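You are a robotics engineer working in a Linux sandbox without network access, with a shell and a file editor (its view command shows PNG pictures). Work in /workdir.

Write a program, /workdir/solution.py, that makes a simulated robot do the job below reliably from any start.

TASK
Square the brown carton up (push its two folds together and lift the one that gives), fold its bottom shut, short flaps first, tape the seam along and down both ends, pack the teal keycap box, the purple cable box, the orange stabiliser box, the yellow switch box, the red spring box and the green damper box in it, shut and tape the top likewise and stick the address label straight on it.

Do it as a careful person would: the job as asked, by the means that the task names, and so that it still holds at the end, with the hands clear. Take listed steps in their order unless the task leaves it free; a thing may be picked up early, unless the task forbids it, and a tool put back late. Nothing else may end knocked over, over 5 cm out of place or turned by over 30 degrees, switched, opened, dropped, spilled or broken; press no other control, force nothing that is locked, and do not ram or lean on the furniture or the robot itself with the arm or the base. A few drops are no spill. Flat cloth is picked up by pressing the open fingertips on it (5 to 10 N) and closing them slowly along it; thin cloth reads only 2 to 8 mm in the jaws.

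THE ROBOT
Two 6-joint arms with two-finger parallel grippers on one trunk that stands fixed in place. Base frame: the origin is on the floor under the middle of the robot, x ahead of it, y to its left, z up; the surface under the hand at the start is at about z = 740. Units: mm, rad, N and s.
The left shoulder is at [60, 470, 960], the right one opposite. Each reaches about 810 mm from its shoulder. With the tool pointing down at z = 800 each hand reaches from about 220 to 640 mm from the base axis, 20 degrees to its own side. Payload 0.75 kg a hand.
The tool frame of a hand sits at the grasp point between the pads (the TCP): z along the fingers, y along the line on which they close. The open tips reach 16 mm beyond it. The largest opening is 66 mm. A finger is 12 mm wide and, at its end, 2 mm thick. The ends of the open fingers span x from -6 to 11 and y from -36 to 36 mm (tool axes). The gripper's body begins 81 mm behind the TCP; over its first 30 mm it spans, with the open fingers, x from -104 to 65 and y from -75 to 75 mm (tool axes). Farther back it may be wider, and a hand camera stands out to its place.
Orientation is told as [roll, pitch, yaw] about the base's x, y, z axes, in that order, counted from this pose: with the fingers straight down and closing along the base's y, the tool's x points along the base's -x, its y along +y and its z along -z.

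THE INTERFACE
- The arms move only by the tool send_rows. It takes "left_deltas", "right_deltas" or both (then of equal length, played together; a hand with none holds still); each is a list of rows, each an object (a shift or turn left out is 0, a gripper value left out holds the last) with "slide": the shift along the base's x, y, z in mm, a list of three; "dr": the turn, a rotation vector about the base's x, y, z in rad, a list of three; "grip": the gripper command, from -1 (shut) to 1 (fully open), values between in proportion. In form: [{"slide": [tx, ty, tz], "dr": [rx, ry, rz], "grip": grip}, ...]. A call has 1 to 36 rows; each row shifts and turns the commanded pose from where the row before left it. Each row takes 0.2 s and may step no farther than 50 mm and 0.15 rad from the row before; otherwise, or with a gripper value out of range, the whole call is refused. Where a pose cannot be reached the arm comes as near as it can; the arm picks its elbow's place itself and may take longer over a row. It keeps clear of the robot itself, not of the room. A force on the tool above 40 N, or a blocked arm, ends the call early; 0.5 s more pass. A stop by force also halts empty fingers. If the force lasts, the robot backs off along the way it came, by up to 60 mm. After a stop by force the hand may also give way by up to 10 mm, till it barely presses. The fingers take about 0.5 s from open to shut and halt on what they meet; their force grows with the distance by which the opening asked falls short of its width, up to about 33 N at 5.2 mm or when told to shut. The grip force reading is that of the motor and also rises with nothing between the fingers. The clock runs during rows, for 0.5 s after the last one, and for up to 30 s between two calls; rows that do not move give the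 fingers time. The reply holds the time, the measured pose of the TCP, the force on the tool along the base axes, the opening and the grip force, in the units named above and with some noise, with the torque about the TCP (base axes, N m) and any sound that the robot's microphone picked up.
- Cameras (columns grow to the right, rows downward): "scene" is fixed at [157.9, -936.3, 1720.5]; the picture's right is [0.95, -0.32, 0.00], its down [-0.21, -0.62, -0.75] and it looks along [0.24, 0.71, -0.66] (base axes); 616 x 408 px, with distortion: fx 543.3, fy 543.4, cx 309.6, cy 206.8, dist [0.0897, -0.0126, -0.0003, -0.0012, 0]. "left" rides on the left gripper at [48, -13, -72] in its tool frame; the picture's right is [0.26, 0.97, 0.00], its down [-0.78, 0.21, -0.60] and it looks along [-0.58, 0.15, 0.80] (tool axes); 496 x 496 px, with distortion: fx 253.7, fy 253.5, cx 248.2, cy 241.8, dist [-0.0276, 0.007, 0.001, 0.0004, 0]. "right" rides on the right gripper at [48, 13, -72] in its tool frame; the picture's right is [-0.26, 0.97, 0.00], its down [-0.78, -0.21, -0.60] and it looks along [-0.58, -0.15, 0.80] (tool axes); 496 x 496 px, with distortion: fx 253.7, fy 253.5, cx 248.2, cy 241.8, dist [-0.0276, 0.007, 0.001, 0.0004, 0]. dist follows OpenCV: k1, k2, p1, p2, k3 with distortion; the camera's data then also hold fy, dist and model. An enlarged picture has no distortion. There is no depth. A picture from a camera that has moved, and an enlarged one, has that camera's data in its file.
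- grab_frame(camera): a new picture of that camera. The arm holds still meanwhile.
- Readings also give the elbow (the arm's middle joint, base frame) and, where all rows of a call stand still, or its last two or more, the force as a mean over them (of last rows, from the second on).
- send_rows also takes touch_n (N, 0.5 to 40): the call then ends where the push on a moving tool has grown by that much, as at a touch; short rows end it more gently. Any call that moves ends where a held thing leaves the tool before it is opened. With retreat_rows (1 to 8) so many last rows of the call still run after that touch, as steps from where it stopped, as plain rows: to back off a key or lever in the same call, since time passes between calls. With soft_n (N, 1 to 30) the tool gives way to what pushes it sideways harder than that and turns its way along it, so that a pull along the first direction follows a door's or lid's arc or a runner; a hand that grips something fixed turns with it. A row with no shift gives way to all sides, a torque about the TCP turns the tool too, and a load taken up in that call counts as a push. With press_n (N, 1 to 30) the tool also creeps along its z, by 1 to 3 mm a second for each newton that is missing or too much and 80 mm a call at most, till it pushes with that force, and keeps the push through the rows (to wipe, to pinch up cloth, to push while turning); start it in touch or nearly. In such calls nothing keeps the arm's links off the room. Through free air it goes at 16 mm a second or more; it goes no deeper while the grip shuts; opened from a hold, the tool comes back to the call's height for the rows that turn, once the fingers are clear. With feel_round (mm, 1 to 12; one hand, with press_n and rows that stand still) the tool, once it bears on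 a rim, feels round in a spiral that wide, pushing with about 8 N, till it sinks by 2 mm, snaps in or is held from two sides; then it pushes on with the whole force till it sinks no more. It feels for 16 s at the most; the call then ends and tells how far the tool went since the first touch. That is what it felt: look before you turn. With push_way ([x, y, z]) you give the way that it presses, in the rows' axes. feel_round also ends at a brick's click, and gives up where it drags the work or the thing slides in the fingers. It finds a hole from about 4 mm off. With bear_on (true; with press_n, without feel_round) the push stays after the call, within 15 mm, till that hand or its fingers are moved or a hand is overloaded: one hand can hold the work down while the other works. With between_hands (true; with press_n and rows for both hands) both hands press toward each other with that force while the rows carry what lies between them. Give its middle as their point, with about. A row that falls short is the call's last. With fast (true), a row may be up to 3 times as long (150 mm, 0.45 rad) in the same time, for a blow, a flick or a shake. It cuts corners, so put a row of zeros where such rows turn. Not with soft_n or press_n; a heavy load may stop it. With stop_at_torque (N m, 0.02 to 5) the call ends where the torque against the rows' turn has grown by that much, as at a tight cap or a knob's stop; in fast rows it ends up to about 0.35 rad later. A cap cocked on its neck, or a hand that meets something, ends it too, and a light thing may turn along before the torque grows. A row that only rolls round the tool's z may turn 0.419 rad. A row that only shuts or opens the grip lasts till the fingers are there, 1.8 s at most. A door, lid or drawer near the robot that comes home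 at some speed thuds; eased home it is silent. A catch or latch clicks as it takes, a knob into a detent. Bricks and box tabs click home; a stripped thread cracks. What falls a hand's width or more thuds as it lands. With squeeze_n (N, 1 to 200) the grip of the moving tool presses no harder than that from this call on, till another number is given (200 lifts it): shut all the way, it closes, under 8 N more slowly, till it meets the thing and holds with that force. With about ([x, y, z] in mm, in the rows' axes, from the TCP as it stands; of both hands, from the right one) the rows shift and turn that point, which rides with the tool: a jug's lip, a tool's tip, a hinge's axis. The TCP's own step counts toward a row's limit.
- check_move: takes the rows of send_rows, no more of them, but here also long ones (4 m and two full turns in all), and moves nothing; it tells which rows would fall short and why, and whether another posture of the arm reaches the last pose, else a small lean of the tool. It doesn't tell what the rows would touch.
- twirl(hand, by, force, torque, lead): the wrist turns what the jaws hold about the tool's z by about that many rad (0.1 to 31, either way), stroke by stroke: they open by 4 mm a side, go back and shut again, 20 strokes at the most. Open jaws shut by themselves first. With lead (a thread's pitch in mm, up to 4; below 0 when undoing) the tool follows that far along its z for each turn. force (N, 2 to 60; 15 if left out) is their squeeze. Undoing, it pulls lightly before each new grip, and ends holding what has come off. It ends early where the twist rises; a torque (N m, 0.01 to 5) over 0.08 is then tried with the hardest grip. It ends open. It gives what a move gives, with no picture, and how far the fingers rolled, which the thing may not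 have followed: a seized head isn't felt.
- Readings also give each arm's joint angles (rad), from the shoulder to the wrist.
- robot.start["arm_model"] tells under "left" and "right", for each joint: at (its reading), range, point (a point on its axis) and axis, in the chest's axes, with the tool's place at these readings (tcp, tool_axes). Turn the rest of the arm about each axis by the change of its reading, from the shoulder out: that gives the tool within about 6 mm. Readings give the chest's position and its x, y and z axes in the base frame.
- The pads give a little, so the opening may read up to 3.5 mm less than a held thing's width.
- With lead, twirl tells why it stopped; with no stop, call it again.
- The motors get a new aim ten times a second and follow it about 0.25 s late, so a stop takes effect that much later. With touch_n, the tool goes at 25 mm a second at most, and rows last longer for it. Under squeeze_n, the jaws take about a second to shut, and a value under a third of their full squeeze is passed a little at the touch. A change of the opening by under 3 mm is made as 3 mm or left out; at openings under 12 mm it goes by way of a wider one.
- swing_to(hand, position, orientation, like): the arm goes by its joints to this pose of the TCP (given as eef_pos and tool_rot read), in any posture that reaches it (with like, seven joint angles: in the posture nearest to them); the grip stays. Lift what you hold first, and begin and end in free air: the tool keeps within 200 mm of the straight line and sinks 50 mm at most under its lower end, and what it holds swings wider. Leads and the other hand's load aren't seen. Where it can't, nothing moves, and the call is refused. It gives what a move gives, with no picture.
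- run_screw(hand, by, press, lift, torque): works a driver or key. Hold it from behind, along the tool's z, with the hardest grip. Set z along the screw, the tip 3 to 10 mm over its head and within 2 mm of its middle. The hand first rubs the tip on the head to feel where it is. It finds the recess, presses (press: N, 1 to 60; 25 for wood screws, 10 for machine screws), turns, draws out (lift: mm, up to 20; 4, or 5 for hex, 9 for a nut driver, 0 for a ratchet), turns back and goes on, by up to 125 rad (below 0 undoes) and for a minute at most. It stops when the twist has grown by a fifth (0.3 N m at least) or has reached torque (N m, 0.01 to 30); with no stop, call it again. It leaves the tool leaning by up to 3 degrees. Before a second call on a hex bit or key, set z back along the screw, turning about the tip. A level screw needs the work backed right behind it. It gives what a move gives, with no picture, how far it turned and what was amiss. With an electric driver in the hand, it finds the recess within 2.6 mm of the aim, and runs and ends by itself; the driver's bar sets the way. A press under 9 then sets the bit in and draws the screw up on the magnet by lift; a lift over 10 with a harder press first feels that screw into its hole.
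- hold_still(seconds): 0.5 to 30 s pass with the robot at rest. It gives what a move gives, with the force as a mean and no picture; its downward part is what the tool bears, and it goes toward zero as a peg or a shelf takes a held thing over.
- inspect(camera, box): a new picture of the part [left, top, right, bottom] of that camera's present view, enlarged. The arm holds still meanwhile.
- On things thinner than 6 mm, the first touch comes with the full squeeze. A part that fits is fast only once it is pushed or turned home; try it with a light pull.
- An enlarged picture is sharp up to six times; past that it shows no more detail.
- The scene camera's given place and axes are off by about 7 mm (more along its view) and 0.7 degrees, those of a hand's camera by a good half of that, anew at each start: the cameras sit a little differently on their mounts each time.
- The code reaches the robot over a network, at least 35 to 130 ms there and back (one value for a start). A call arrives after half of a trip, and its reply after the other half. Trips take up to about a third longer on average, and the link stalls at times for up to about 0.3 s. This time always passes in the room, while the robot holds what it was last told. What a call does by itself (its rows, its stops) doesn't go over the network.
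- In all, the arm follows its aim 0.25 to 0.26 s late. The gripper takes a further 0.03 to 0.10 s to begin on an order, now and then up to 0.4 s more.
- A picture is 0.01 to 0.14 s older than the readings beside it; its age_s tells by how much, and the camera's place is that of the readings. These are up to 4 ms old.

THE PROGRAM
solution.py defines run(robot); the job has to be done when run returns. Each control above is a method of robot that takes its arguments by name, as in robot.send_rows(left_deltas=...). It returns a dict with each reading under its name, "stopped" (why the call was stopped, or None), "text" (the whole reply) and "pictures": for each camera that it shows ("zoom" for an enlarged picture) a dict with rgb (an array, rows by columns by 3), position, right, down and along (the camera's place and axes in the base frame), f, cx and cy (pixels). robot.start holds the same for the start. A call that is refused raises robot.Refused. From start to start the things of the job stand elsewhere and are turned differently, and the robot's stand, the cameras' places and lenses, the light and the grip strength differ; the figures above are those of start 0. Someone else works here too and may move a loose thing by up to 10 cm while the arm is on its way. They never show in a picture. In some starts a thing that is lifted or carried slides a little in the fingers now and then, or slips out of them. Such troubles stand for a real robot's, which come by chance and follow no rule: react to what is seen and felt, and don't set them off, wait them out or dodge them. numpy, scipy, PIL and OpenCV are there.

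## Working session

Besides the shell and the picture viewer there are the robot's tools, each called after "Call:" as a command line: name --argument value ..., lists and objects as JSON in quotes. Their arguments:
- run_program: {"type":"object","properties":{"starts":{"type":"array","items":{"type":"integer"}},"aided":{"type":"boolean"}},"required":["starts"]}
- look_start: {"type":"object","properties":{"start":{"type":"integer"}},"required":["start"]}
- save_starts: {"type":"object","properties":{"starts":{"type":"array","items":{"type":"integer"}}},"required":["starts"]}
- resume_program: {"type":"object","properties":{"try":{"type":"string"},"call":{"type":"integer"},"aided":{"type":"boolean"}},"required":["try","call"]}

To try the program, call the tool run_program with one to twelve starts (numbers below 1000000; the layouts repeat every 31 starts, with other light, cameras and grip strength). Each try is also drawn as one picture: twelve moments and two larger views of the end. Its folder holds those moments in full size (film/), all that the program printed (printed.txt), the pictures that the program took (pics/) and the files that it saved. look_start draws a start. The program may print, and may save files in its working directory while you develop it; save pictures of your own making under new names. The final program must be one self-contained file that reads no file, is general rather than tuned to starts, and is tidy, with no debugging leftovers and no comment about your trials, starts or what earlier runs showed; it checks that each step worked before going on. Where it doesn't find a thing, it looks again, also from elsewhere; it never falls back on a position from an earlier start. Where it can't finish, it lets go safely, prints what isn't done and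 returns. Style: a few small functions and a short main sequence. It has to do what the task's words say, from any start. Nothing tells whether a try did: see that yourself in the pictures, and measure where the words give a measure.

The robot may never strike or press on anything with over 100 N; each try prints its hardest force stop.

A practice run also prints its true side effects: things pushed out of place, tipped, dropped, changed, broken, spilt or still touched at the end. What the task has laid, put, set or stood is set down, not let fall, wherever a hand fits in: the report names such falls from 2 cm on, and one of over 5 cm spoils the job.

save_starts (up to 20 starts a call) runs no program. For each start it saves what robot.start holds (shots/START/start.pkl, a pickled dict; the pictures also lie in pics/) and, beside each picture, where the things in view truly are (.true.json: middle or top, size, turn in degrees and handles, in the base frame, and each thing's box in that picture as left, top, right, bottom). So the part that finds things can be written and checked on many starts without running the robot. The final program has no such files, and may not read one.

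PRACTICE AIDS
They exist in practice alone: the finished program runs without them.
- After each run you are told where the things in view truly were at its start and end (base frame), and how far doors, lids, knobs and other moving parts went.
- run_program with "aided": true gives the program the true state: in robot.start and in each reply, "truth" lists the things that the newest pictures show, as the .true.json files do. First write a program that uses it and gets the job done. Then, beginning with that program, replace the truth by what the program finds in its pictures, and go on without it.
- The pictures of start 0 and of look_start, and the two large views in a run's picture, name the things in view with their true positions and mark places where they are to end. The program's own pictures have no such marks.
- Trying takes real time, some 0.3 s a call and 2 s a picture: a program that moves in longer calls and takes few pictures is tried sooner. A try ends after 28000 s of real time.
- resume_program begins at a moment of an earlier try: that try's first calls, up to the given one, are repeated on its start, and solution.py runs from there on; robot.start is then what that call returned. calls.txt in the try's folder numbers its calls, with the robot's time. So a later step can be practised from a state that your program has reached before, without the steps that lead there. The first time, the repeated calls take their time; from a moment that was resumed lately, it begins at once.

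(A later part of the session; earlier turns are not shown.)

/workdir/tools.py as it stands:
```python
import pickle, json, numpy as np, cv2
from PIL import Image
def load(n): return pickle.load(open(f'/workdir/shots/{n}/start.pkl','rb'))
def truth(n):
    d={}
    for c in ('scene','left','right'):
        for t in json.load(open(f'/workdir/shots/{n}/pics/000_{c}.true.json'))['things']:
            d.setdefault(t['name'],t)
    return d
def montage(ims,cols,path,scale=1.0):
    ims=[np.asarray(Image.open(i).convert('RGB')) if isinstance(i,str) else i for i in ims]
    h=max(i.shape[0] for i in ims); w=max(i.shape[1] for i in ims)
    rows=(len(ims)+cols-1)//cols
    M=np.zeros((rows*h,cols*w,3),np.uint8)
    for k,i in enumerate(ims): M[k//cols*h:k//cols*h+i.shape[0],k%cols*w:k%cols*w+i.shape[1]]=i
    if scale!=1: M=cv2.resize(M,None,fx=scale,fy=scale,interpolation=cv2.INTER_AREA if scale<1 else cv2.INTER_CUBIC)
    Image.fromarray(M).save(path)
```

View /workdir/tmp/m.png

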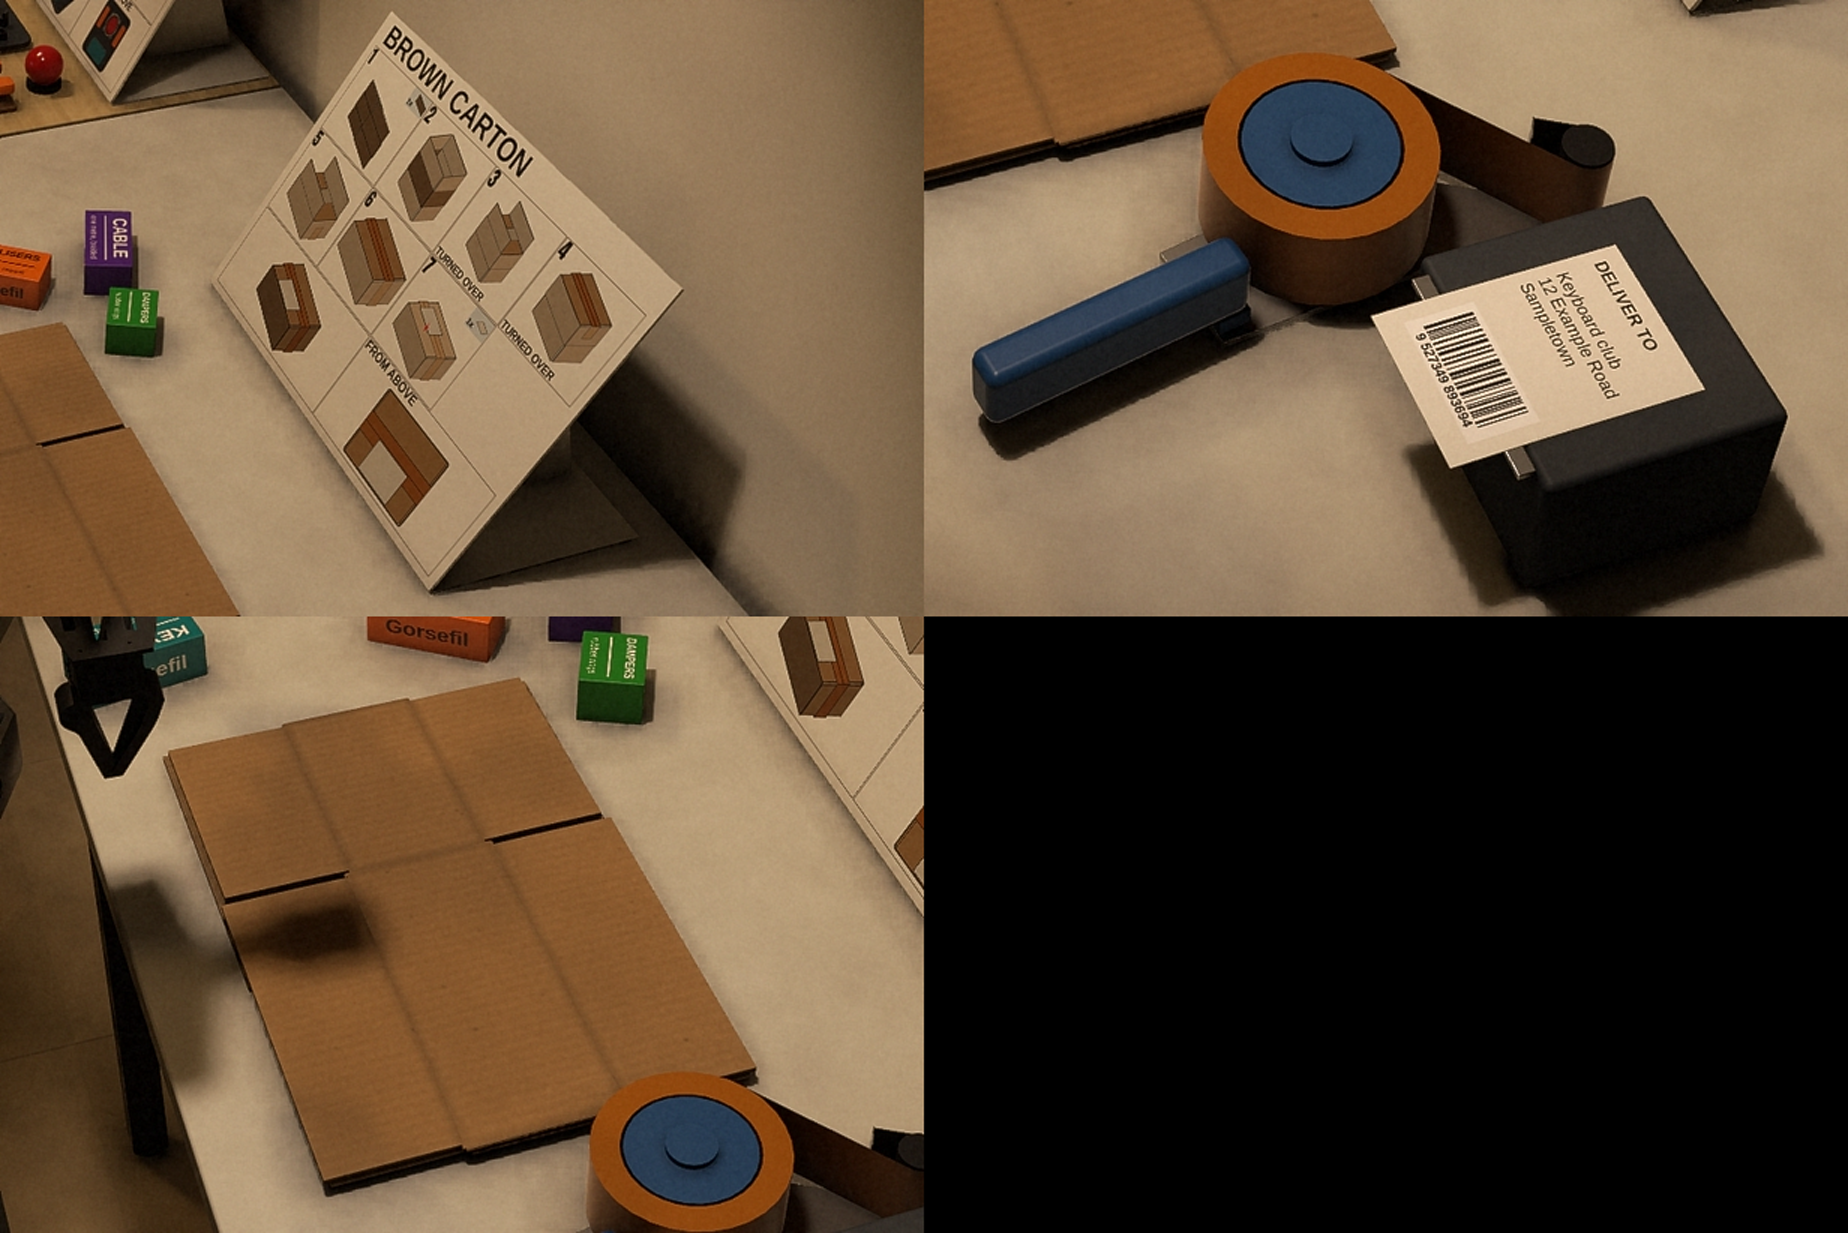

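```bash
cd /workdir; cat > dev.py <<'E'
import numpy as np, cv2, pickle, time
from scipy.spatial.transform import Rotation as Rot
np.set_printoptions(precision=2,suppress=True,linewidth=200)
R0=np.diag([-1.,1,-1])
def rpy(r,p,y): return Rot.from_euler('xyz',[r,p,y]).as_matrix()@R0
def rv(v): return Rot.from_rotvec(v).as_matrix()
def logR(R): return Rot.from_matrix(R).as_rotvec()
def unit(v): v=np.asarray(v,float); return v/np.linalg.norm(v)
def axes(z,y):
    z=unit(z); y=np.asarray(y,float); y=unit(y-z*(y@z)); return np.column_stack([np.cross(y,z),y,z])
D=np.radians
class Bot:
    def __init__(s,robot):
        s.r=robot; s.last=robot.start; s.cmd={}; s.n=0
        for h in ('left','right'): s.cmd[h]=s.pose(h)
    def pose(s,h): return np.array(s.last[h+'_eef_pos']), rpy(*s.last[h+'_tool_rot'])
    def force(s,h): return np.array(s.last[h+'_contact_force'])
    def rows(s,h,path,step,turn,n=None):
        p,R=s.cmd[h]; out=[]
        for w in path:
            q,Q=np.array(w[0],float),w[1]
            if Q is None: Q=R
            d=q-p; a=logR(Q@R.T)
            k=n or max(1,int(np.ceil(max(np.linalg.norm(d)/step,np.linalg.norm(a)/turn))))
            for i in range(k):
                row={'slide':list(d/k),'dr':list(a/k)}
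                if len(w)>2 and w[2] is not None: row['grip']=w[2]
                out.append(row)
            p,R=q,Q
        return out
    def send(s,rows,**kw):
        n=max(len(v) for v in rows.values())
        rows={h:v+[{}]*(n-len(v)) for h,v in rows.items()}
        for i in range(0,n,36):
            s.last=s.r.send_rows(**{h+'_deltas':v[i:i+36] for h,v in rows.items()},**kw)
            if s.last['stopped']:
                print('STOP',s.last['stopped'])
                for h in rows: s.cmd[h]=s.pose(h)
                return False
            for h,v in rows.items():
                p,R=s.cmd[h]
                for row in v[i:i+36]:
                    p=p+np.array(row.get('slide',[0,0,0])); R=rv(row.get('dr',[0,0,0]))@R
                s.cmd[h]=(p,R)
        return True
    def go(s,h,p,R=None,g=None,step=30,turn=.12,**kw):
        ok=s.send({h:s.rows(h,[(p,R,g)],step,turn)},**kw); s.show(h); return ok
    def path(s,h,path,step=30,turn=.12,**kw):
        ok=s.send({h:s.rows(h,path,step,turn)},**kw); s.show(h); return ok
    def both(s,L,Rr,step=30,turn=.12,**kw):
        rows={'left':[],'right':[]}; keep=dict(s.cmd)
        for a,b in zip(L,Rr):
            n=max(len(s.rows('left',[a],step,turn)),len(s.rows('right',[b],step,turn)))
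            for h,w in (('left',a),('right',b)):
                rows[h]+=s.rows(h,[w],step,turn,n); s.cmd[h]=(np.array(w[0],float),w[1] if w[1] is not None else s.cmd[h][1])
        s.cmd=keep
        ok=s.send(rows,**kw); s.show('left'); s.show('right'); return ok
    def grip(s,h,g,**kw):
        ok=s.send({h:[{'grip':g}]},**kw); print(h,'gap',s.last[h+'_finger_gap'],s.last[h+'_gripper_force']); return ok
    def show(s,h):
        p,R=s.pose(h); c,C=s.cmd[h]
        print(f"t{s.last['time']} {h[0]} p",p,'err',p-c,np.degrees(logR(R@C.T)).round(1),'F',s.force(h),'gap',s.last[h+'_finger_gap'],'q',s.last[h+'_joint angles'])
        for l in s.last['text'].split('\n'):
            if not l.startswith(('left_','right_','time','chest','left joints','right joints')): print('   >>',l)
    def pic(s,c,tag=None):
        r=s.r.grab_frame(camera=c); p=r['pictures'][c]; s.truth=r.get('truth')
        if tag: pickle.dump(dict(pic=p,last=s.last,truth=s.truth),open(tag+'.pkl','wb'))
        return p
    def zoom(s,c,box,tag=None):
        r=s.r.inspect(camera=c,box=[int(b) for b in box]); p=r['pictures']['zoom']; s.truth=r.get('truth')
        if tag: pickle.dump(dict(pic=p,last=s.last,truth=s.truth),open(tag+'.pkl','wb'))
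        return p
    def state(s):
        for t in s.truth or []:
            if 'carton' in t['name'] or 'gun' in t['name'] or 'label' in t['name']:
                print('   ',t['name'].replace('brown carton','c'),t.get('centre',t.get('top')),{k:t[k] for k in ('yaw','tilt','now') if k in t})
def project(p,X):
    X=np.asarray(X,float); C=np.array([p['right'],p['down'],p['along']])
    x=(X-p['position'])@C.T; u=x[...,:2]/x[...,2:]
    if 'dist' in p:
        k1,k2,p1,p2,k3=p['dist']; r2=(u**2).sum(-1); a,b=u[...,0],u[...,1]; d=1+k1*r2+k2*r2**2
        u=np.stack([a*d+2*p1*a*b+p2*(r2+2*a*a),b*d+p1*(r2+2*b*b)+2*p2*a*b],-1)
    return u*[p['f'],p.get('fy',p['f'])]+[p['cx'],p['cy']]
def rays(p,uv):
    uv=np.asarray(uv,float).reshape(-1,1,2); K=np.array([[p['f'],0,p['cx']],[0,p.get('fy',p['f']),p['cy']],[0,0,1]])
    u=cv2.undistortPoints(uv,K,np.array(p.get('dist',np.zeros(5)))).reshape(-1,2)
    return np.c_[u,np.ones(len(u))]@np.array([p['right'],p['down'],p['along']])
def onplane(p,uv,z):
    d=rays(p,uv); return p['position']+d*((z-p['position'][2])/d[:,2:])
E
cat > solution.py <<'E'
import sys; sys.path.insert(0,'/workdir')
from dev import *
def run(robot):
    b=Bot(robot)
    b.go('right',[480,-40,1000],rpy(0,D(-25),0))
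    b.pic('right')
    b.zoom('right',[130,150,250,270]);b.zoom('right',[230,150,350,270]);b.zoom('right',[130,250,250,370]);b.zoom('right',[230,250,350,370])
    b.go('right',[500,-270,930],rpy(0,D(35),0))
    b.pic('right','gun1'); b.pic('scene')
    b.go('right',[620,-260,860],rpy(0,D(35),0))
    b.pic('right','gun2')
    b.go('right',[470,-260,860],rpy(0,D(35),0))
    b.pic('right','gun3')
    b.go('right',[420,-400,860],rpy(0,D(-25),0))
    b.pic('right','lab')
    b.zoom('scene',[380,280,450,330])
    b.zoom('scene',[330,280,400,350])
E
```

```text
(no output)
```

Call:
run_program --starts '[0]' --aided true

```text
start 0: the program ran to its end; ended at 11 s after 17 calls; force stops 0; side effects: none; picture: runs/004_start0/film.png
truly, at the start (base frame, mm): brown carton middle [476.0, 90.0, 742.0], turned -90.0 degrees; teal keycap box middle [350.0, 297.0, 758.0], turned -171.0 degrees; brown carton inside top [434.0, 90.0, 823.0], turned -90.0 degrees; purple cable box middle [675.0, 276.0, 758.0], turned -111.0 degrees; orange stabiliser box middle [565.0, 276.0, 758.0], turned -35.0 degrees; yellow switch box middle [327.0, 436.0, 758.0], turned 48.0 degrees; red spring box middle [566.0, 486.0, 758.0], turned 163.0 degrees; green damper box middle [657.0, 169.0, 758.0], turned -115.0 degrees; address label middle [561.0, -400.0, 815.0], turned -90.0 degrees; brown carton back bottom flap middle [387.0, -70.0, 751.0], turned to 0.0 degrees (shut 90.0, open 0.0); brown carton front bottom flap middle [387.0, 90.0, 742.0], turned to 0.0 degrees (shut 90.0, open 0.0); brown carton left bottom flap middle [391.0, 125.0, 748.0], turned to 0.0 degrees (shut 90.0, open 0.0); brown carton right bottom flap middle [391.0, -105.0, 745.0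], turned to -0.0 degrees (shut 90.0, open 0.0); brown carton back wall middle [476.0, -70.0, 751.0], turned to 178.0 degrees (shut 90.0, open 0.0); brown carton left wall middle [476.0, 125.0, 748.0], turned to 2.0 degrees (shut 90.0, open 0.0); brown carton right wall middle [476.0, -105.0, 745.0], turned to 2.0 degrees (shut 90.0, open 0.0)
truly, at the end (base frame, mm): brown carton middle [476.0, 90.0, 742.0], turned -90.0 degrees; teal keycap box middle [350.0, 297.0, 758.0], turned -171.0 degrees; brown carton inside top [434.0, 90.0, 823.0], turned -90.0 degrees; purple cable box middle [675.0, 276.0, 758.0], turned -111.0 degrees; orange stabiliser box middle [565.0, 276.0, 758.0], turned -35.0 degrees; yellow switch box middle [327.0, 436.0, 758.0], turned 48.0 degrees; red spring box middle [566.0, 486.0, 758.0], turned 163.0 degrees; green damper box middle [657.0, 169.0, 758.0], turned -115.0 degrees; address label middle [561.0, -400.0, 815.0], turned -90.0 degrees; blue tape gun middle [495.0, -271.0, 769.0], turned 10.0 degrees; label feeder middle [587.0, -400.0, 777.0], turned -90.0 degrees; brown carton left bottom flap middle [391.0, 125.0, 748.0], turned to 0.0 degrees (shut 90.0, open 0.0); brown carton left wall middle [476.0, 125.0, 748.0], turned to 2.0 degrees (shut 90.0, open 0.0); brown carton right bottom flap middle [391.0, -105.0, 745.0], turned to -0.0 degrees (shut 90.0, open 0.0); brown carton front bottom flap middle [387.0, 90.0, 742.0], turned to 0.0 degrees (shut 90.0, open 0.0); brown carton back bottom flap middle [387.0, -70.0, 751.0], turned to 0.0 degrees (shut 90.0, open 0.0)
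truly, parts that move: brown carton back bottom flap turns from 90 (shut) to 0 (open) degrees: 0 at the start, 0 to 0 on the way, 0 at the end; brown carton front bottom flap turns from 90 (shut) to 0 (open) degrees: 0 at the start, 0 to 0 on the way, 0 at the end; brown carton left bottom flap turns from 90 (shut) to 0 (open) degrees: 0 at the start, 0 to 0 on the way, 0 at the end; brown carton right bottom flap turns from 90 (shut) to 0 (open) degrees: -0 at the start, -0 to -0 on the way, -0 at the end; brown carton back wall turns from 90 (shut) to 0 (open) degrees: 178 at the start, 178 to 178 on the way, 178 at the end; brown carton left wall turns from 90 (shut) to 0 (open) degrees: 2 at the start, 2 to 2 on the way, 2 at the end; brown carton right wall turns from 90 (shut) to 0 (open) degrees: 2 at the start, 2 to 2 on the way, 2 at the end; brown carton back top flap turns from 90 (shut) to 0 (open) degrees: 0 at the start, 0 to 0 on the way, 0 at the end
t2.0 r p [ 479.   -39.1 1003.6] err [-1.   0.9  3.6] [0.2 0.5 0.4] F [ -9.7 -10.9  -3.6] gap 66.0 q [0.908, 0.759, 0.0, 0.649, -0.33, 1.463, 0.892]
t5.0 r p [ 497.5 -262.3  936.1] err [-2.5  7.7  6.1] [ 0.6 -2.4 -1.2] F [-7.9 -2.8  0.1] gap 66.0 q [0.358, 0.986, 0.0, 0.487, 0.257, 2.185, 0.468]
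   >> right hand out of reach, approached as far as the arm can: row 9 (row 9: joint 5 at its end (1 is at the shoulder); short by 7.0 mm and 0.035 rad)
t6.1 r p [ 498.5 -263.2  933.7] err [-121.5   -3.2   73.7] [ 0.6 -2.2 -1.1] F [-15.4  -5.5  -2.4] gap 66.0 q [0.356, 1.004, 0.0, 0.466, 0.258, 2.196, 0.466]
   >> right hand out of reach, approached as far as the arm can: row 1 (row 1: joint 5 at its end (1 is at the shoulder); short by 24.0 mm and 0.0 rad)
t7.8 r p [ 351.1 -263.4  927. ] err [-118.9   -3.4   67. ] [-0.1 -0.9 -0.9] F [ 9.   4.  -0.4] gap 66.0 q [0.471, 0.419, 0.0, 1.555, 0.267, 1.705, 0.447]
t10.3 r p [ 299.6 -399.8  937.3] err [-120.4    0.2   77.3] [ 0.9 -1.6  0.8] F [5.3 2.5 1.2] gap 66.0 q [0.414, -0.548, 0.0, 2.573, -0.251, 0.698, 0.56]
```

```bash
cd /workdir; python3 -c "
from tools import *
import glob
f=sorted(glob.glob('runs/004_start0/pics/*.png'))[3:]
print(f)
montage(f[:5],3,'tmp/m.png',1.25); montage(f[5:],3,'tmp/m2.png',1.0)"
```

```text
['runs/004_start0/pics/002_right.png', 'runs/004_start0/pics/003_zoom.png', 'runs/004_start0/pics/004_zoom.png', 'runs/004_start0/pics/005_zoom.png', 'runs/004_start0/pics/006_zoom.png', 'runs/004_start0/pics/008_right.png', 'runs/004_start0/pics/010_scene.png', 'runs/004_start0/pics/012_right.png', 'runs/004_start0/pics/014_right.png', 'runs/004_start0/pics/017_right.png', 'runs/004_start0/pics/018_zoom.png', 'runs/004_start0/pics/019_zoom.png']
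```

View /workdir/tmp/m.png

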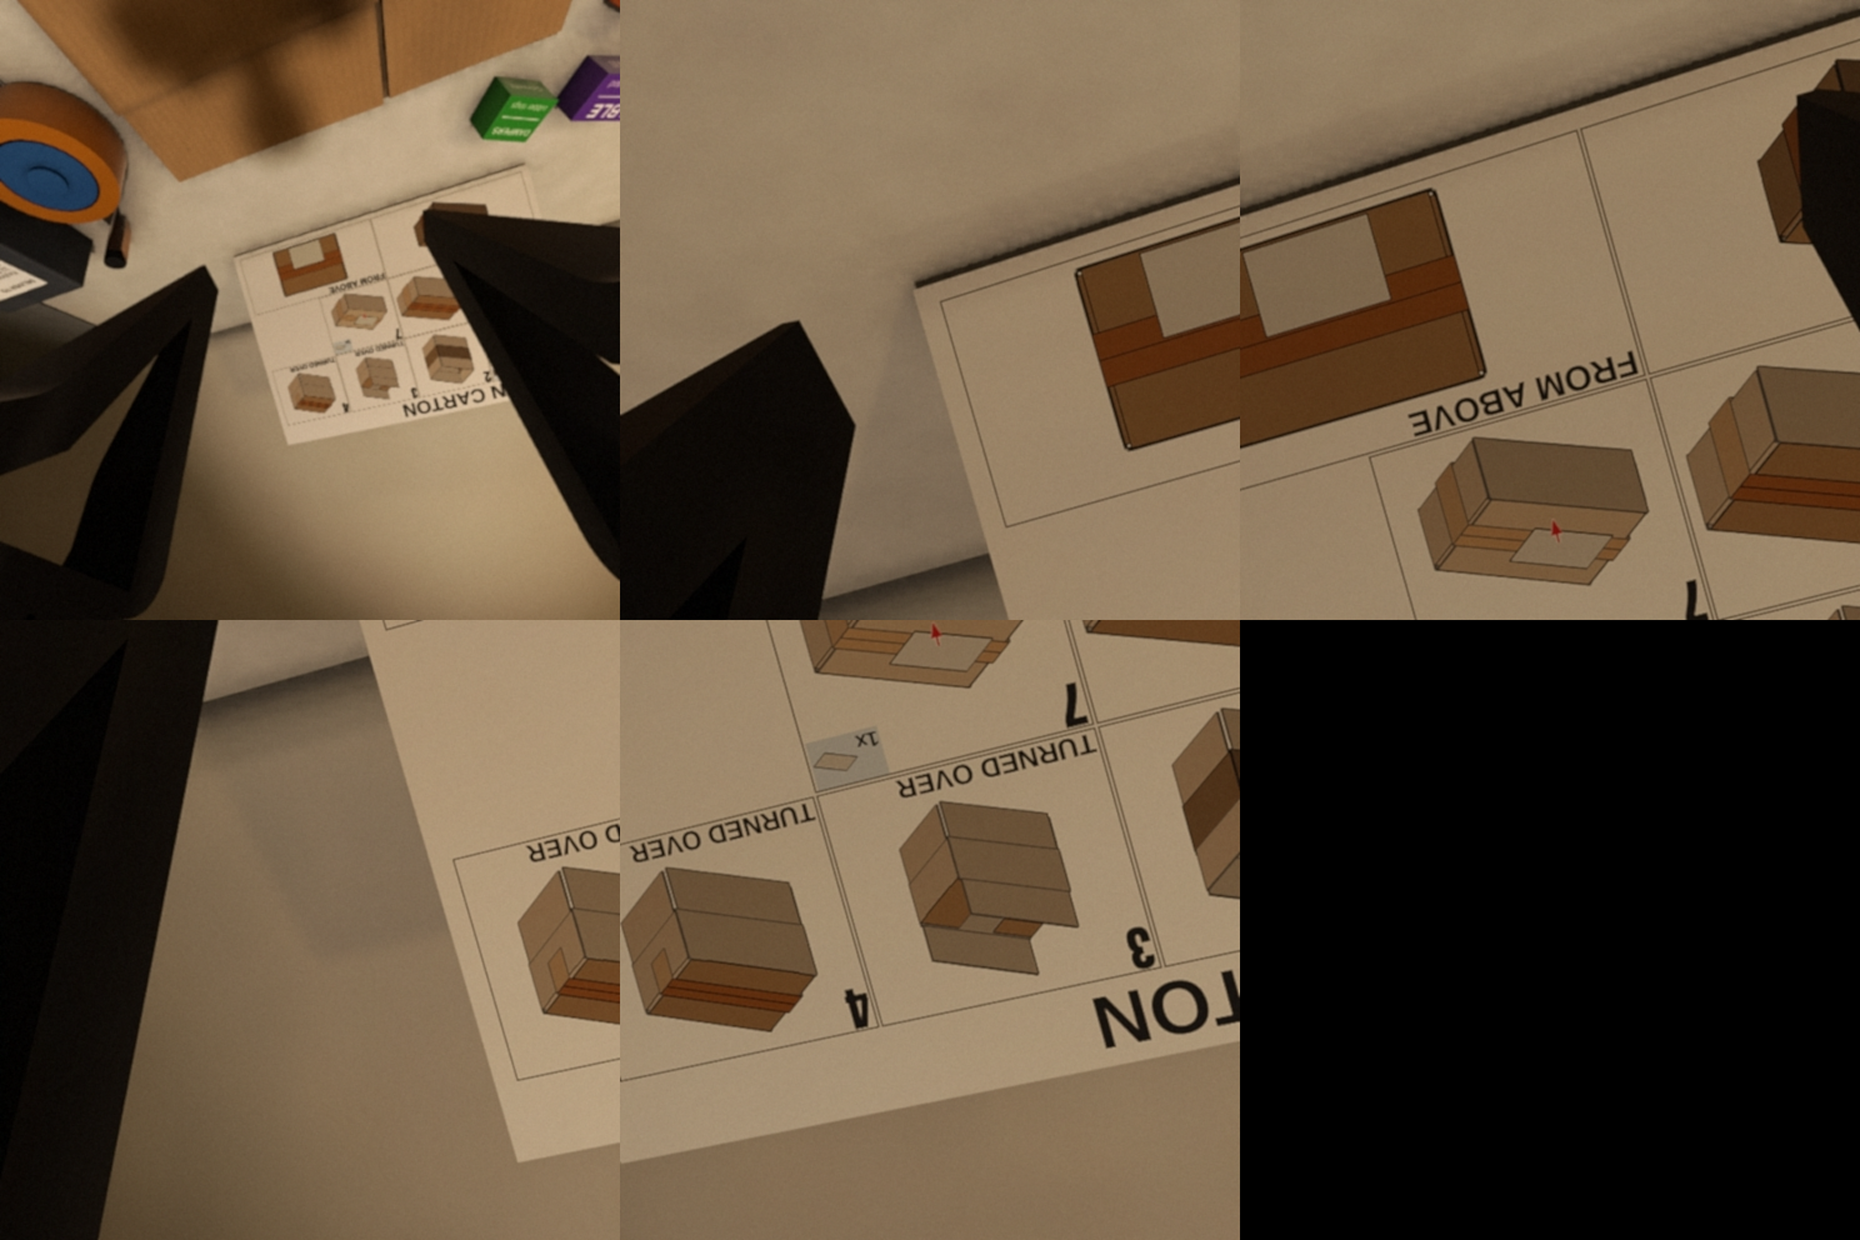

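View /workdir/tmp/m2.png

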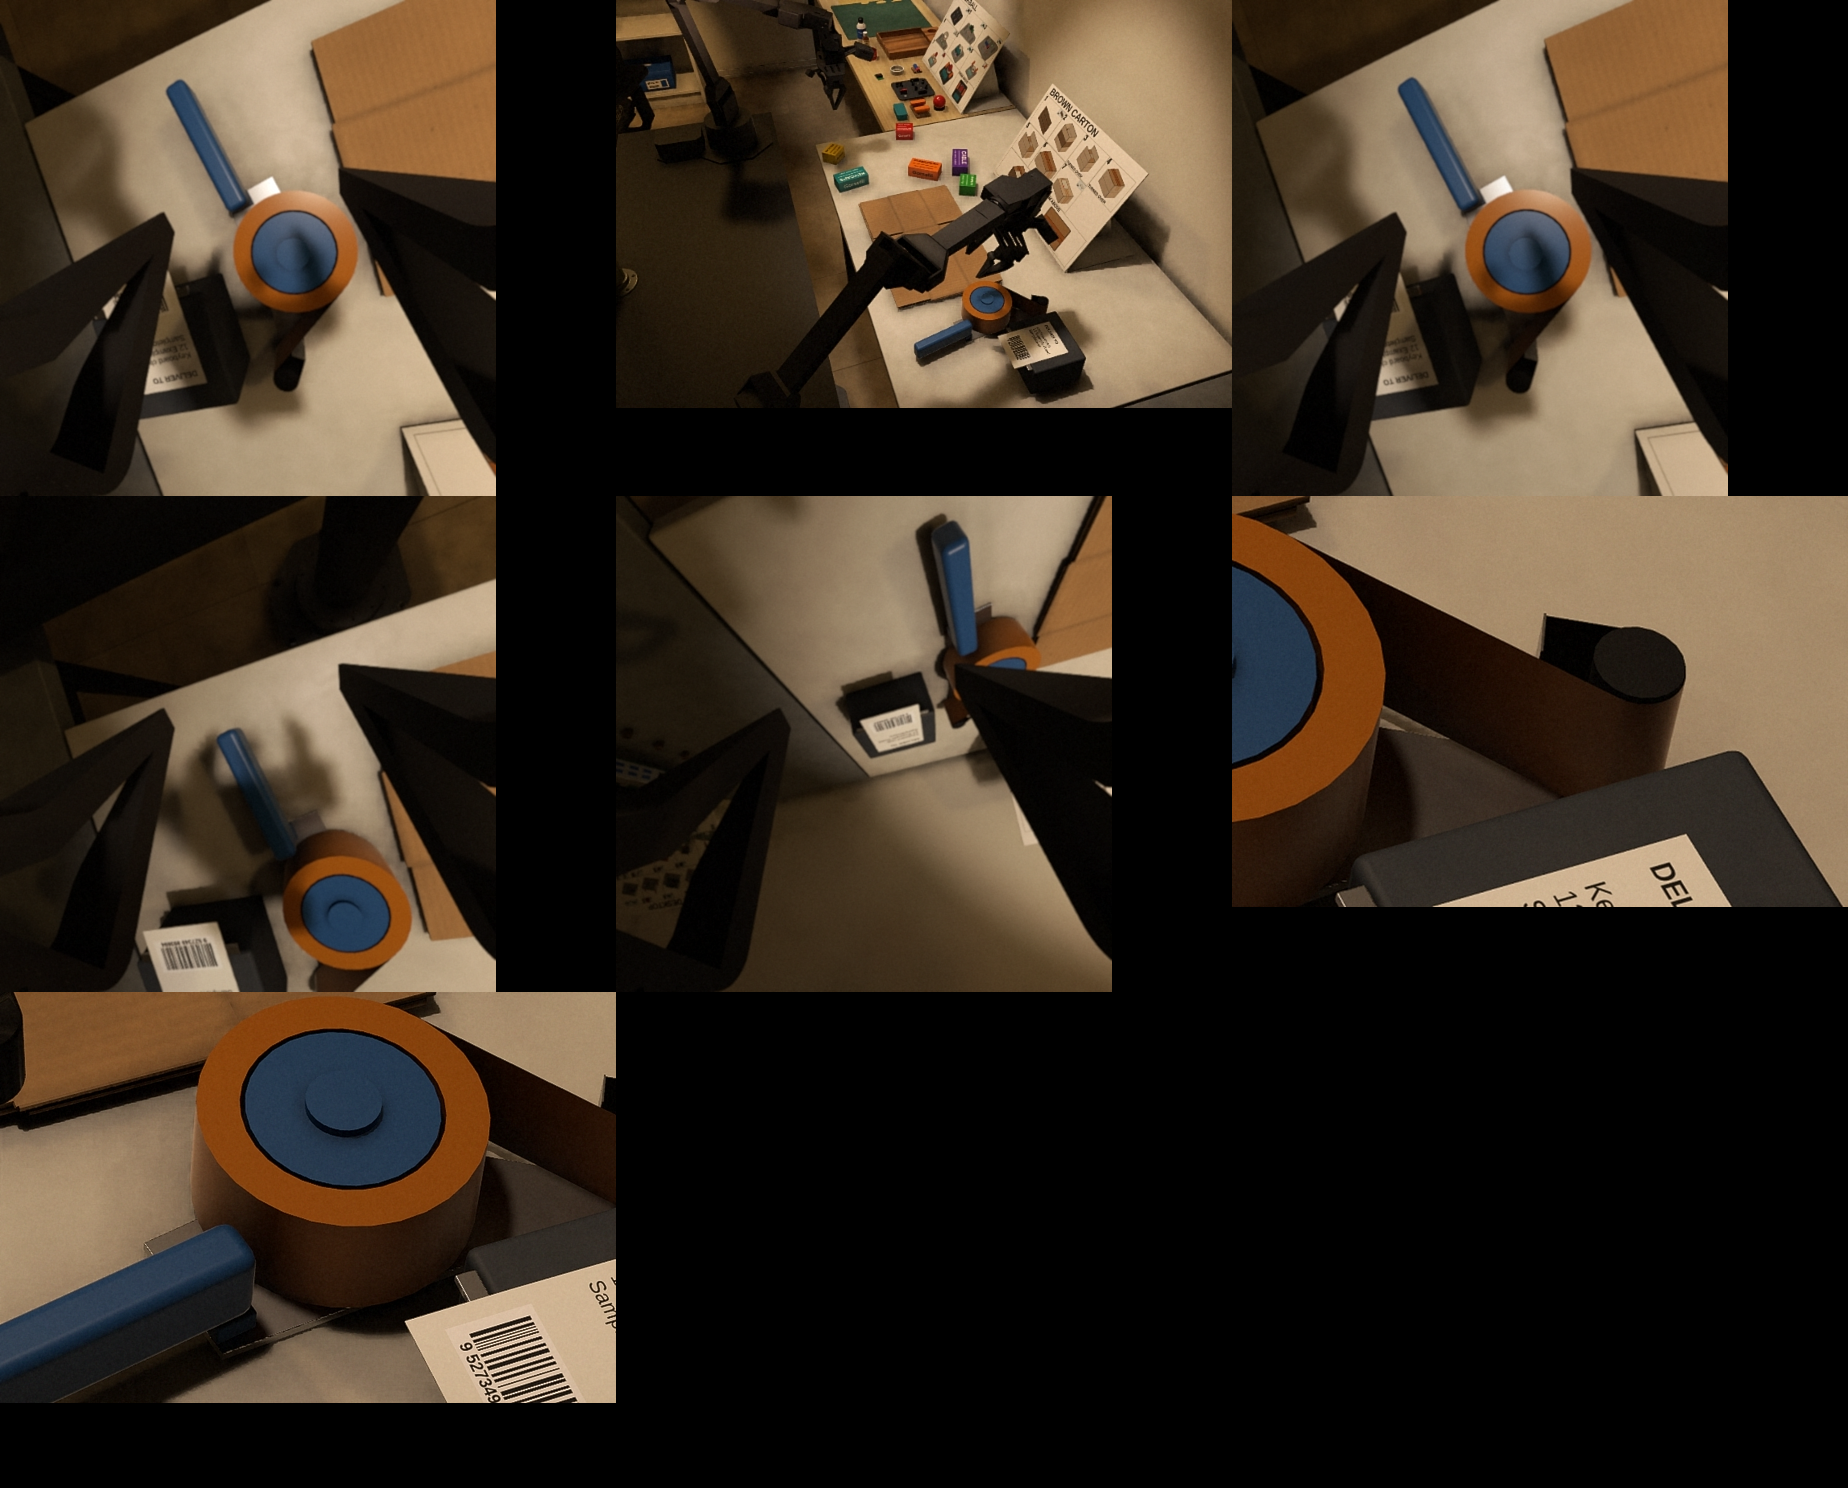

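```bash
cd /workdir; cat > kin.py <<'E'
import numpy as np
from dev import *
# ViperX-like chain
def Ry(a): c,s=np.cos(a),np.sin(a); return np.array([[c,0,s],[0,1,0],[-s,0,c]])
def Rz(a): c,s=np.cos(a),np.sin(a); return np.array([[c,-s,0],[s,c,0],[0,0,1]])
def Rx(a): c,s=np.cos(a),np.sin(a); return np.array([[1,0,0],[0,c,-s],[0,s,c]])
IDX=[0,1,3,4,5,6]
class Kin:
    def __init__(s,start,h):
        m=start['arm_model'][h]; s.o=np.array(start['chest position'])
        s.at=np.array(m['at'])[IDX]; s.P=np.array(m['point'])[IDX]; s.A=np.array(m['axis'])[IDX]; s.A/=np.linalg.norm(s.A,axis=1)[:,None]
        s.lim=np.array(m['range'])[IDX]; s.t=np.array(m['tcp']); s.R=np.array(m['tool_axes']).T
    def fk(s,q,full=False):
        R=np.eye(3); t=s.o.copy(); P=[];A=[]
        for i in range(6):
            P.append(R@s.P[i]+t); A.append(R@s.A[i])
            Q=rv(s.A[i]*(q[i]-s.at[i])); t=t+R@(s.P[i]-Q@s.P[i]); R=R@Q
        if full: return R@s.t+t,R@s.R,np.array(P),np.array(A)
        return R@s.t+t,R@s.R
E
python3 -c "
from kin import *; from tools import *
for n in (0,1,5):
  s=load(n)
  for h in ('left','right'):
    k=Kin(s,h); p,R,P,A=k.fk(np.zeros(6),True); print(n,h,p,R.round(3).tolist()); print(np.c_[P,A])
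s=load(0); k=Kin(s,'right')
for q in ([0.908, 0.759, 0.649, -0.33, 1.463, 0.892],[0.414, -0.548, 2.573, -0.251, 0.698, 0.56]): 
    p,R=k.fk(q); print(p,Rot.from_matrix(R@R0.T).as_euler('xyz'))
print([load(n)['chest position'] for n in range(31)])
print([(load(n)['left_eef_pos'],load(n)['right_eef_pos'],load(n)['right_tool_rot']) for n in range(31)])
"
```

```text
0 left [ 119.15  470.   1759.44] [[1.0, 0.001, -0.001], [-0.001, 1.0, -0.0], [0.001, 0.0, 1.0]]
[[  59.7   470.    911.8     0.      0.     -1.  ]
 [  59.7   470.    959.8     0.      1.      0.  ]
 [ 119.26  469.97 1259.78    0.      1.      0.  ]
 [ 119.27  469.99 1459.78   -0.      0.     -1.  ]
 [ 119.29  469.98 1559.74    0.      1.      0.  ]
 [ 119.23  469.98 1664.44    0.      0.     -1.  ]]
0 right [ 119.16 -469.94 1759.57] [[1.0, -0.001, -0.001], [0.001, 1.0, 0.0], [0.001, -0.0, 1.0]]
[[  59.7  -470.    911.7     0.      0.      1.  ]
 [  59.7  -470.    959.8     0.      1.      0.  ]
 [ 119.26 -469.96 1259.73    0.      1.     -0.  ]
 [ 119.18 -469.93 1459.77    0.      0.      1.  ]
 [ 119.19 -469.94 1559.75    0.      1.     -0.  ]
 [ 119.22 -469.99 1664.56    0.      0.      1.  ]]
1 left [ 119.15  470.   1759.94] [[1.0, 0.001, -0.001], [-0.001, 1.0, -0.0], [0.001, -0.0, 1.0]]
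[[  59.9   470.    912.      0.      0.     -1.  ]
 [  59.9   470.    960.1     0.      1.      0.  ]
 [ 119.38  469.99 1260.1     0.      1.     -0.  ]
 [ 119.32  470.   1460.19    0.     -0.     -1.  ]
 [ 119.3   469.98 1560.13    0.      1.     -0.  ]
 [ 119.29  470.03 1664.93    0.      0.     -1.  ]]
1 right [ 119.44 -470.02 1759.82] [[1.0, -0.001, -0.001], [0.001, 1.0, -0.0], [0.001, 0.0, 1.0]]
[[  59.9  -470.    912.1     0.      0.      1.  ]
 [  59.9  -470.    960.1     0.      1.      0.  ]
 [ 119.43 -470.01 1260.05    0.      1.      0.  ]
 [ 119.45 -470.01 1460.16    0.     -0.      1.  ]
 [ 119.45 -470.01 1560.1    -0.      1.      0.  ]
 [ 119.48 -470.05 1664.81   -0.     -0.      1.  ]]
5 left [ 119.61  469.96 1759.69] [[1.0, 0.001, -0.001], [-0.001, 1.0, -0.0], [0.001, 0.0, 1.0]]
[[  60.2   470.    912.      0.      0.     -1.  ]
 [  60.2   470.    960.     -0.      1.      0.  ]
 [ 119.73  469.96 1259.98   -0.      1.      0.  ]
 [ 119.67  470.01 1459.94    0.      0.     -1.  ]
 [ 119.68  470.01 1559.99   -0.      1.      0.  ]
 [ 119.71  469.96 1664.69    0.      0.     -1.  ]]
5 right [ 119.74 -469.99 1759.7 ] [[1.0, -0.001, -0.001], [0.001, 1.0, 0.0], [0.001, 0.0, 1.0]]
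[[  60.2  -470.    912.      0.      0.      1.  ]
 [  60.2  -470.    960.      0.      1.      0.  ]
 [ 119.8  -469.99 1260.      0.      1.     -0.  ]
 [ 119.76 -470.07 1459.95    0.     -0.      1.  ]
 [ 119.8  -470.02 1559.98    0.      1.      0.  ]
 [ 119.86 -470.01 1664.69    0.      0.      1.  ]]
[ 478.1   -38.78 1003.19] [ 0.   -0.43  0.01]
[ 298.88 -399.75  936.35] [ 0.02 -0.46  0.01]
[[-0.3, 0.0, 959.8], [-0.1, 0.0, 960.1], [-0.0, 0.2, 960.0], [0.1, 0.0, 959.9], [-0.0, -0.2, 959.9], [0.2, -0.0, 960.0], [-0.1, -0.0, 960.0], [0.1, 0.1, 960.2], [0.0, 0.1, 959.9], [0.1, 0.2, 960.0], [-0.0, 0.0, 960.1], [-0.0, 0.0, 960.1], [-0.2, -0.0, 960.0], [0.1, 0.0, 959.9], [-0.1, 0.1, 960.0], [0.1, -0.0, 959.9], [-0.0, 0.0, 960.2], [-0.1, 0.1, 960.0], [0.1, 0.1, 959.9], [-0.0, -0.1, 960.0], [-0.2, 0.0, 960.1], [0.1, -0.1, 959.9], [0.0, -0.0, 960.2], [0.0, 0.1, 959.9], [-0.0, -0.0, 960.1], [0.1, 0.0, 960.1], [-0.1, 0.2, 959.9], [0.0, 0.1, 960.0], [-0.1, -0.1, 960.0], [0.1, -0.0, 960.0], [0.1, 0.1, 960.1]]
[([335.6, 346.6, 995.6], [289.1, 4.0, 948.7], [-0.012, 0.007, 0.002]), ([371.1, 401.6, 1042.3], [287.7, 28.6, 948.6], [-0.012, 0.005, 0.004]), ([347.5, 461.3, 984.5], [288.8, -17.3, 949.6], [-0.01, 0.005, 0.002]), ([298.2, 329.9, 1048.0], [288.5, -19.6, 948.5], [-0.012, 0.005, 0.0]), ([325.4, 353.0, 1053.4], [288.9, 7.6, 948.2], [-0.014, 0.007, 0.002]), ([301.3, 377.1, 1031.5], [290.0, 5.5, 1001.6], [-0.012, 0.005, 0.002]), ([367.9, 279.8, 971.3], [287.6, -30.5, 949.4], [-0.012, 0.007, 0.002]), ([364.7, 380.9, 1024.7], [289.5, -16.2, 1037.6], [-0.011, 0.005, 0.002]), ([319.2, 370.5, 1074.6], [286.4, 38.5, 946.9], [-0.016, 0.007, 0.004]), ([336.2, 248.2, 1004.4], [286.8, -46.5, 1073.3], [-0.012, 0.005, 0.002]), ([407.1, 414.9, 991.7], [289.9, -3.5, 1065.9], [-0.01, 0.004, 0.0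]), ([329.3, 374.7, 999.6], [288.2, 20.8, 947.8], [-0.014, 0.007, 0.001]), ([389.4, 310.9, 989.8], [287.3, -38.7, 1038.3], [-0.012, 0.007, 0.003]), ([334.7, 307.2, 989.0], [289.8, -2.4, 996.7], [-0.012, 0.005, 0.003]), ([370.3, 345.4, 974.4], [282.4, -62.7, 949.5], [-0.011, 0.007, 0.002]), ([372.0, 390.7, 984.0], [289.6, -2.6, 948.5], [-0.014, 0.005, 0.002]), ([346.8, 422.3, 1026.9], [288.0, 25.2, 987.6], [-0.016, 0.007, 0.002]), ([311.5, 485.7, 1034.1], [289.3, 12.0, 979.4], [-0.012, 0.007, 0.005]), ([362.5, 208.6, 1022.0], [330.2, -128.4, 1052.5], [-0.011, 0.009, 0.002]), ([354.7, 385.3, 995.0], [287.9, 24.0, 947.7], [-0.014, 0.007, 0.004]), ([335.4, 435.6, 1078.5], [285.0, 48.3, 947.7], [-0.012, 0.005, 0.002]), ([420.3, 355.0, 985.5], [286.9, -36.5, 949.7], [-0.01, 0.007, 0.004]), ([412.6, 360.0, 1058.4], [350.5, -46.4, 982.0], [-0.011, 0.01, 0.003]), ([426.0, 356.4, 1048.8], [285.6, -48.2, 950.1], [-0.009, 0.005, 0.002]), ([388.1, 239.4, 1001.8], [288.5, -28.0, 1035.7], [-0.01, 0.007, 0.004]), ([449.7, 334.7, 995.1], [283.0, -62.5, 1031.9], [-0.011, 0.007, 0.001]), ([352.5, 402.0, 1019.9], [287.6, 29.2, 947.2], [-0.014, 0.007, 0.004]), ([404.4, 403.2, 1070.0], [353.8, 0.6, 977.8], [-0.012, 0.009, 0.0]), ([355.0, 364.7, 1020.8], [289.6, -1.6, 1004.8], [-0.014, 0.007, 0.002]), ([316.5, 337.4, 1059.1], [353.5, 8.0, 969.9], [-0.014, 0.007, 0.002]), ([394.7, 368.1, 1022.2], [286.6, -44.9, 1048.6], [-0.01, 0.005, 0.002])]
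```

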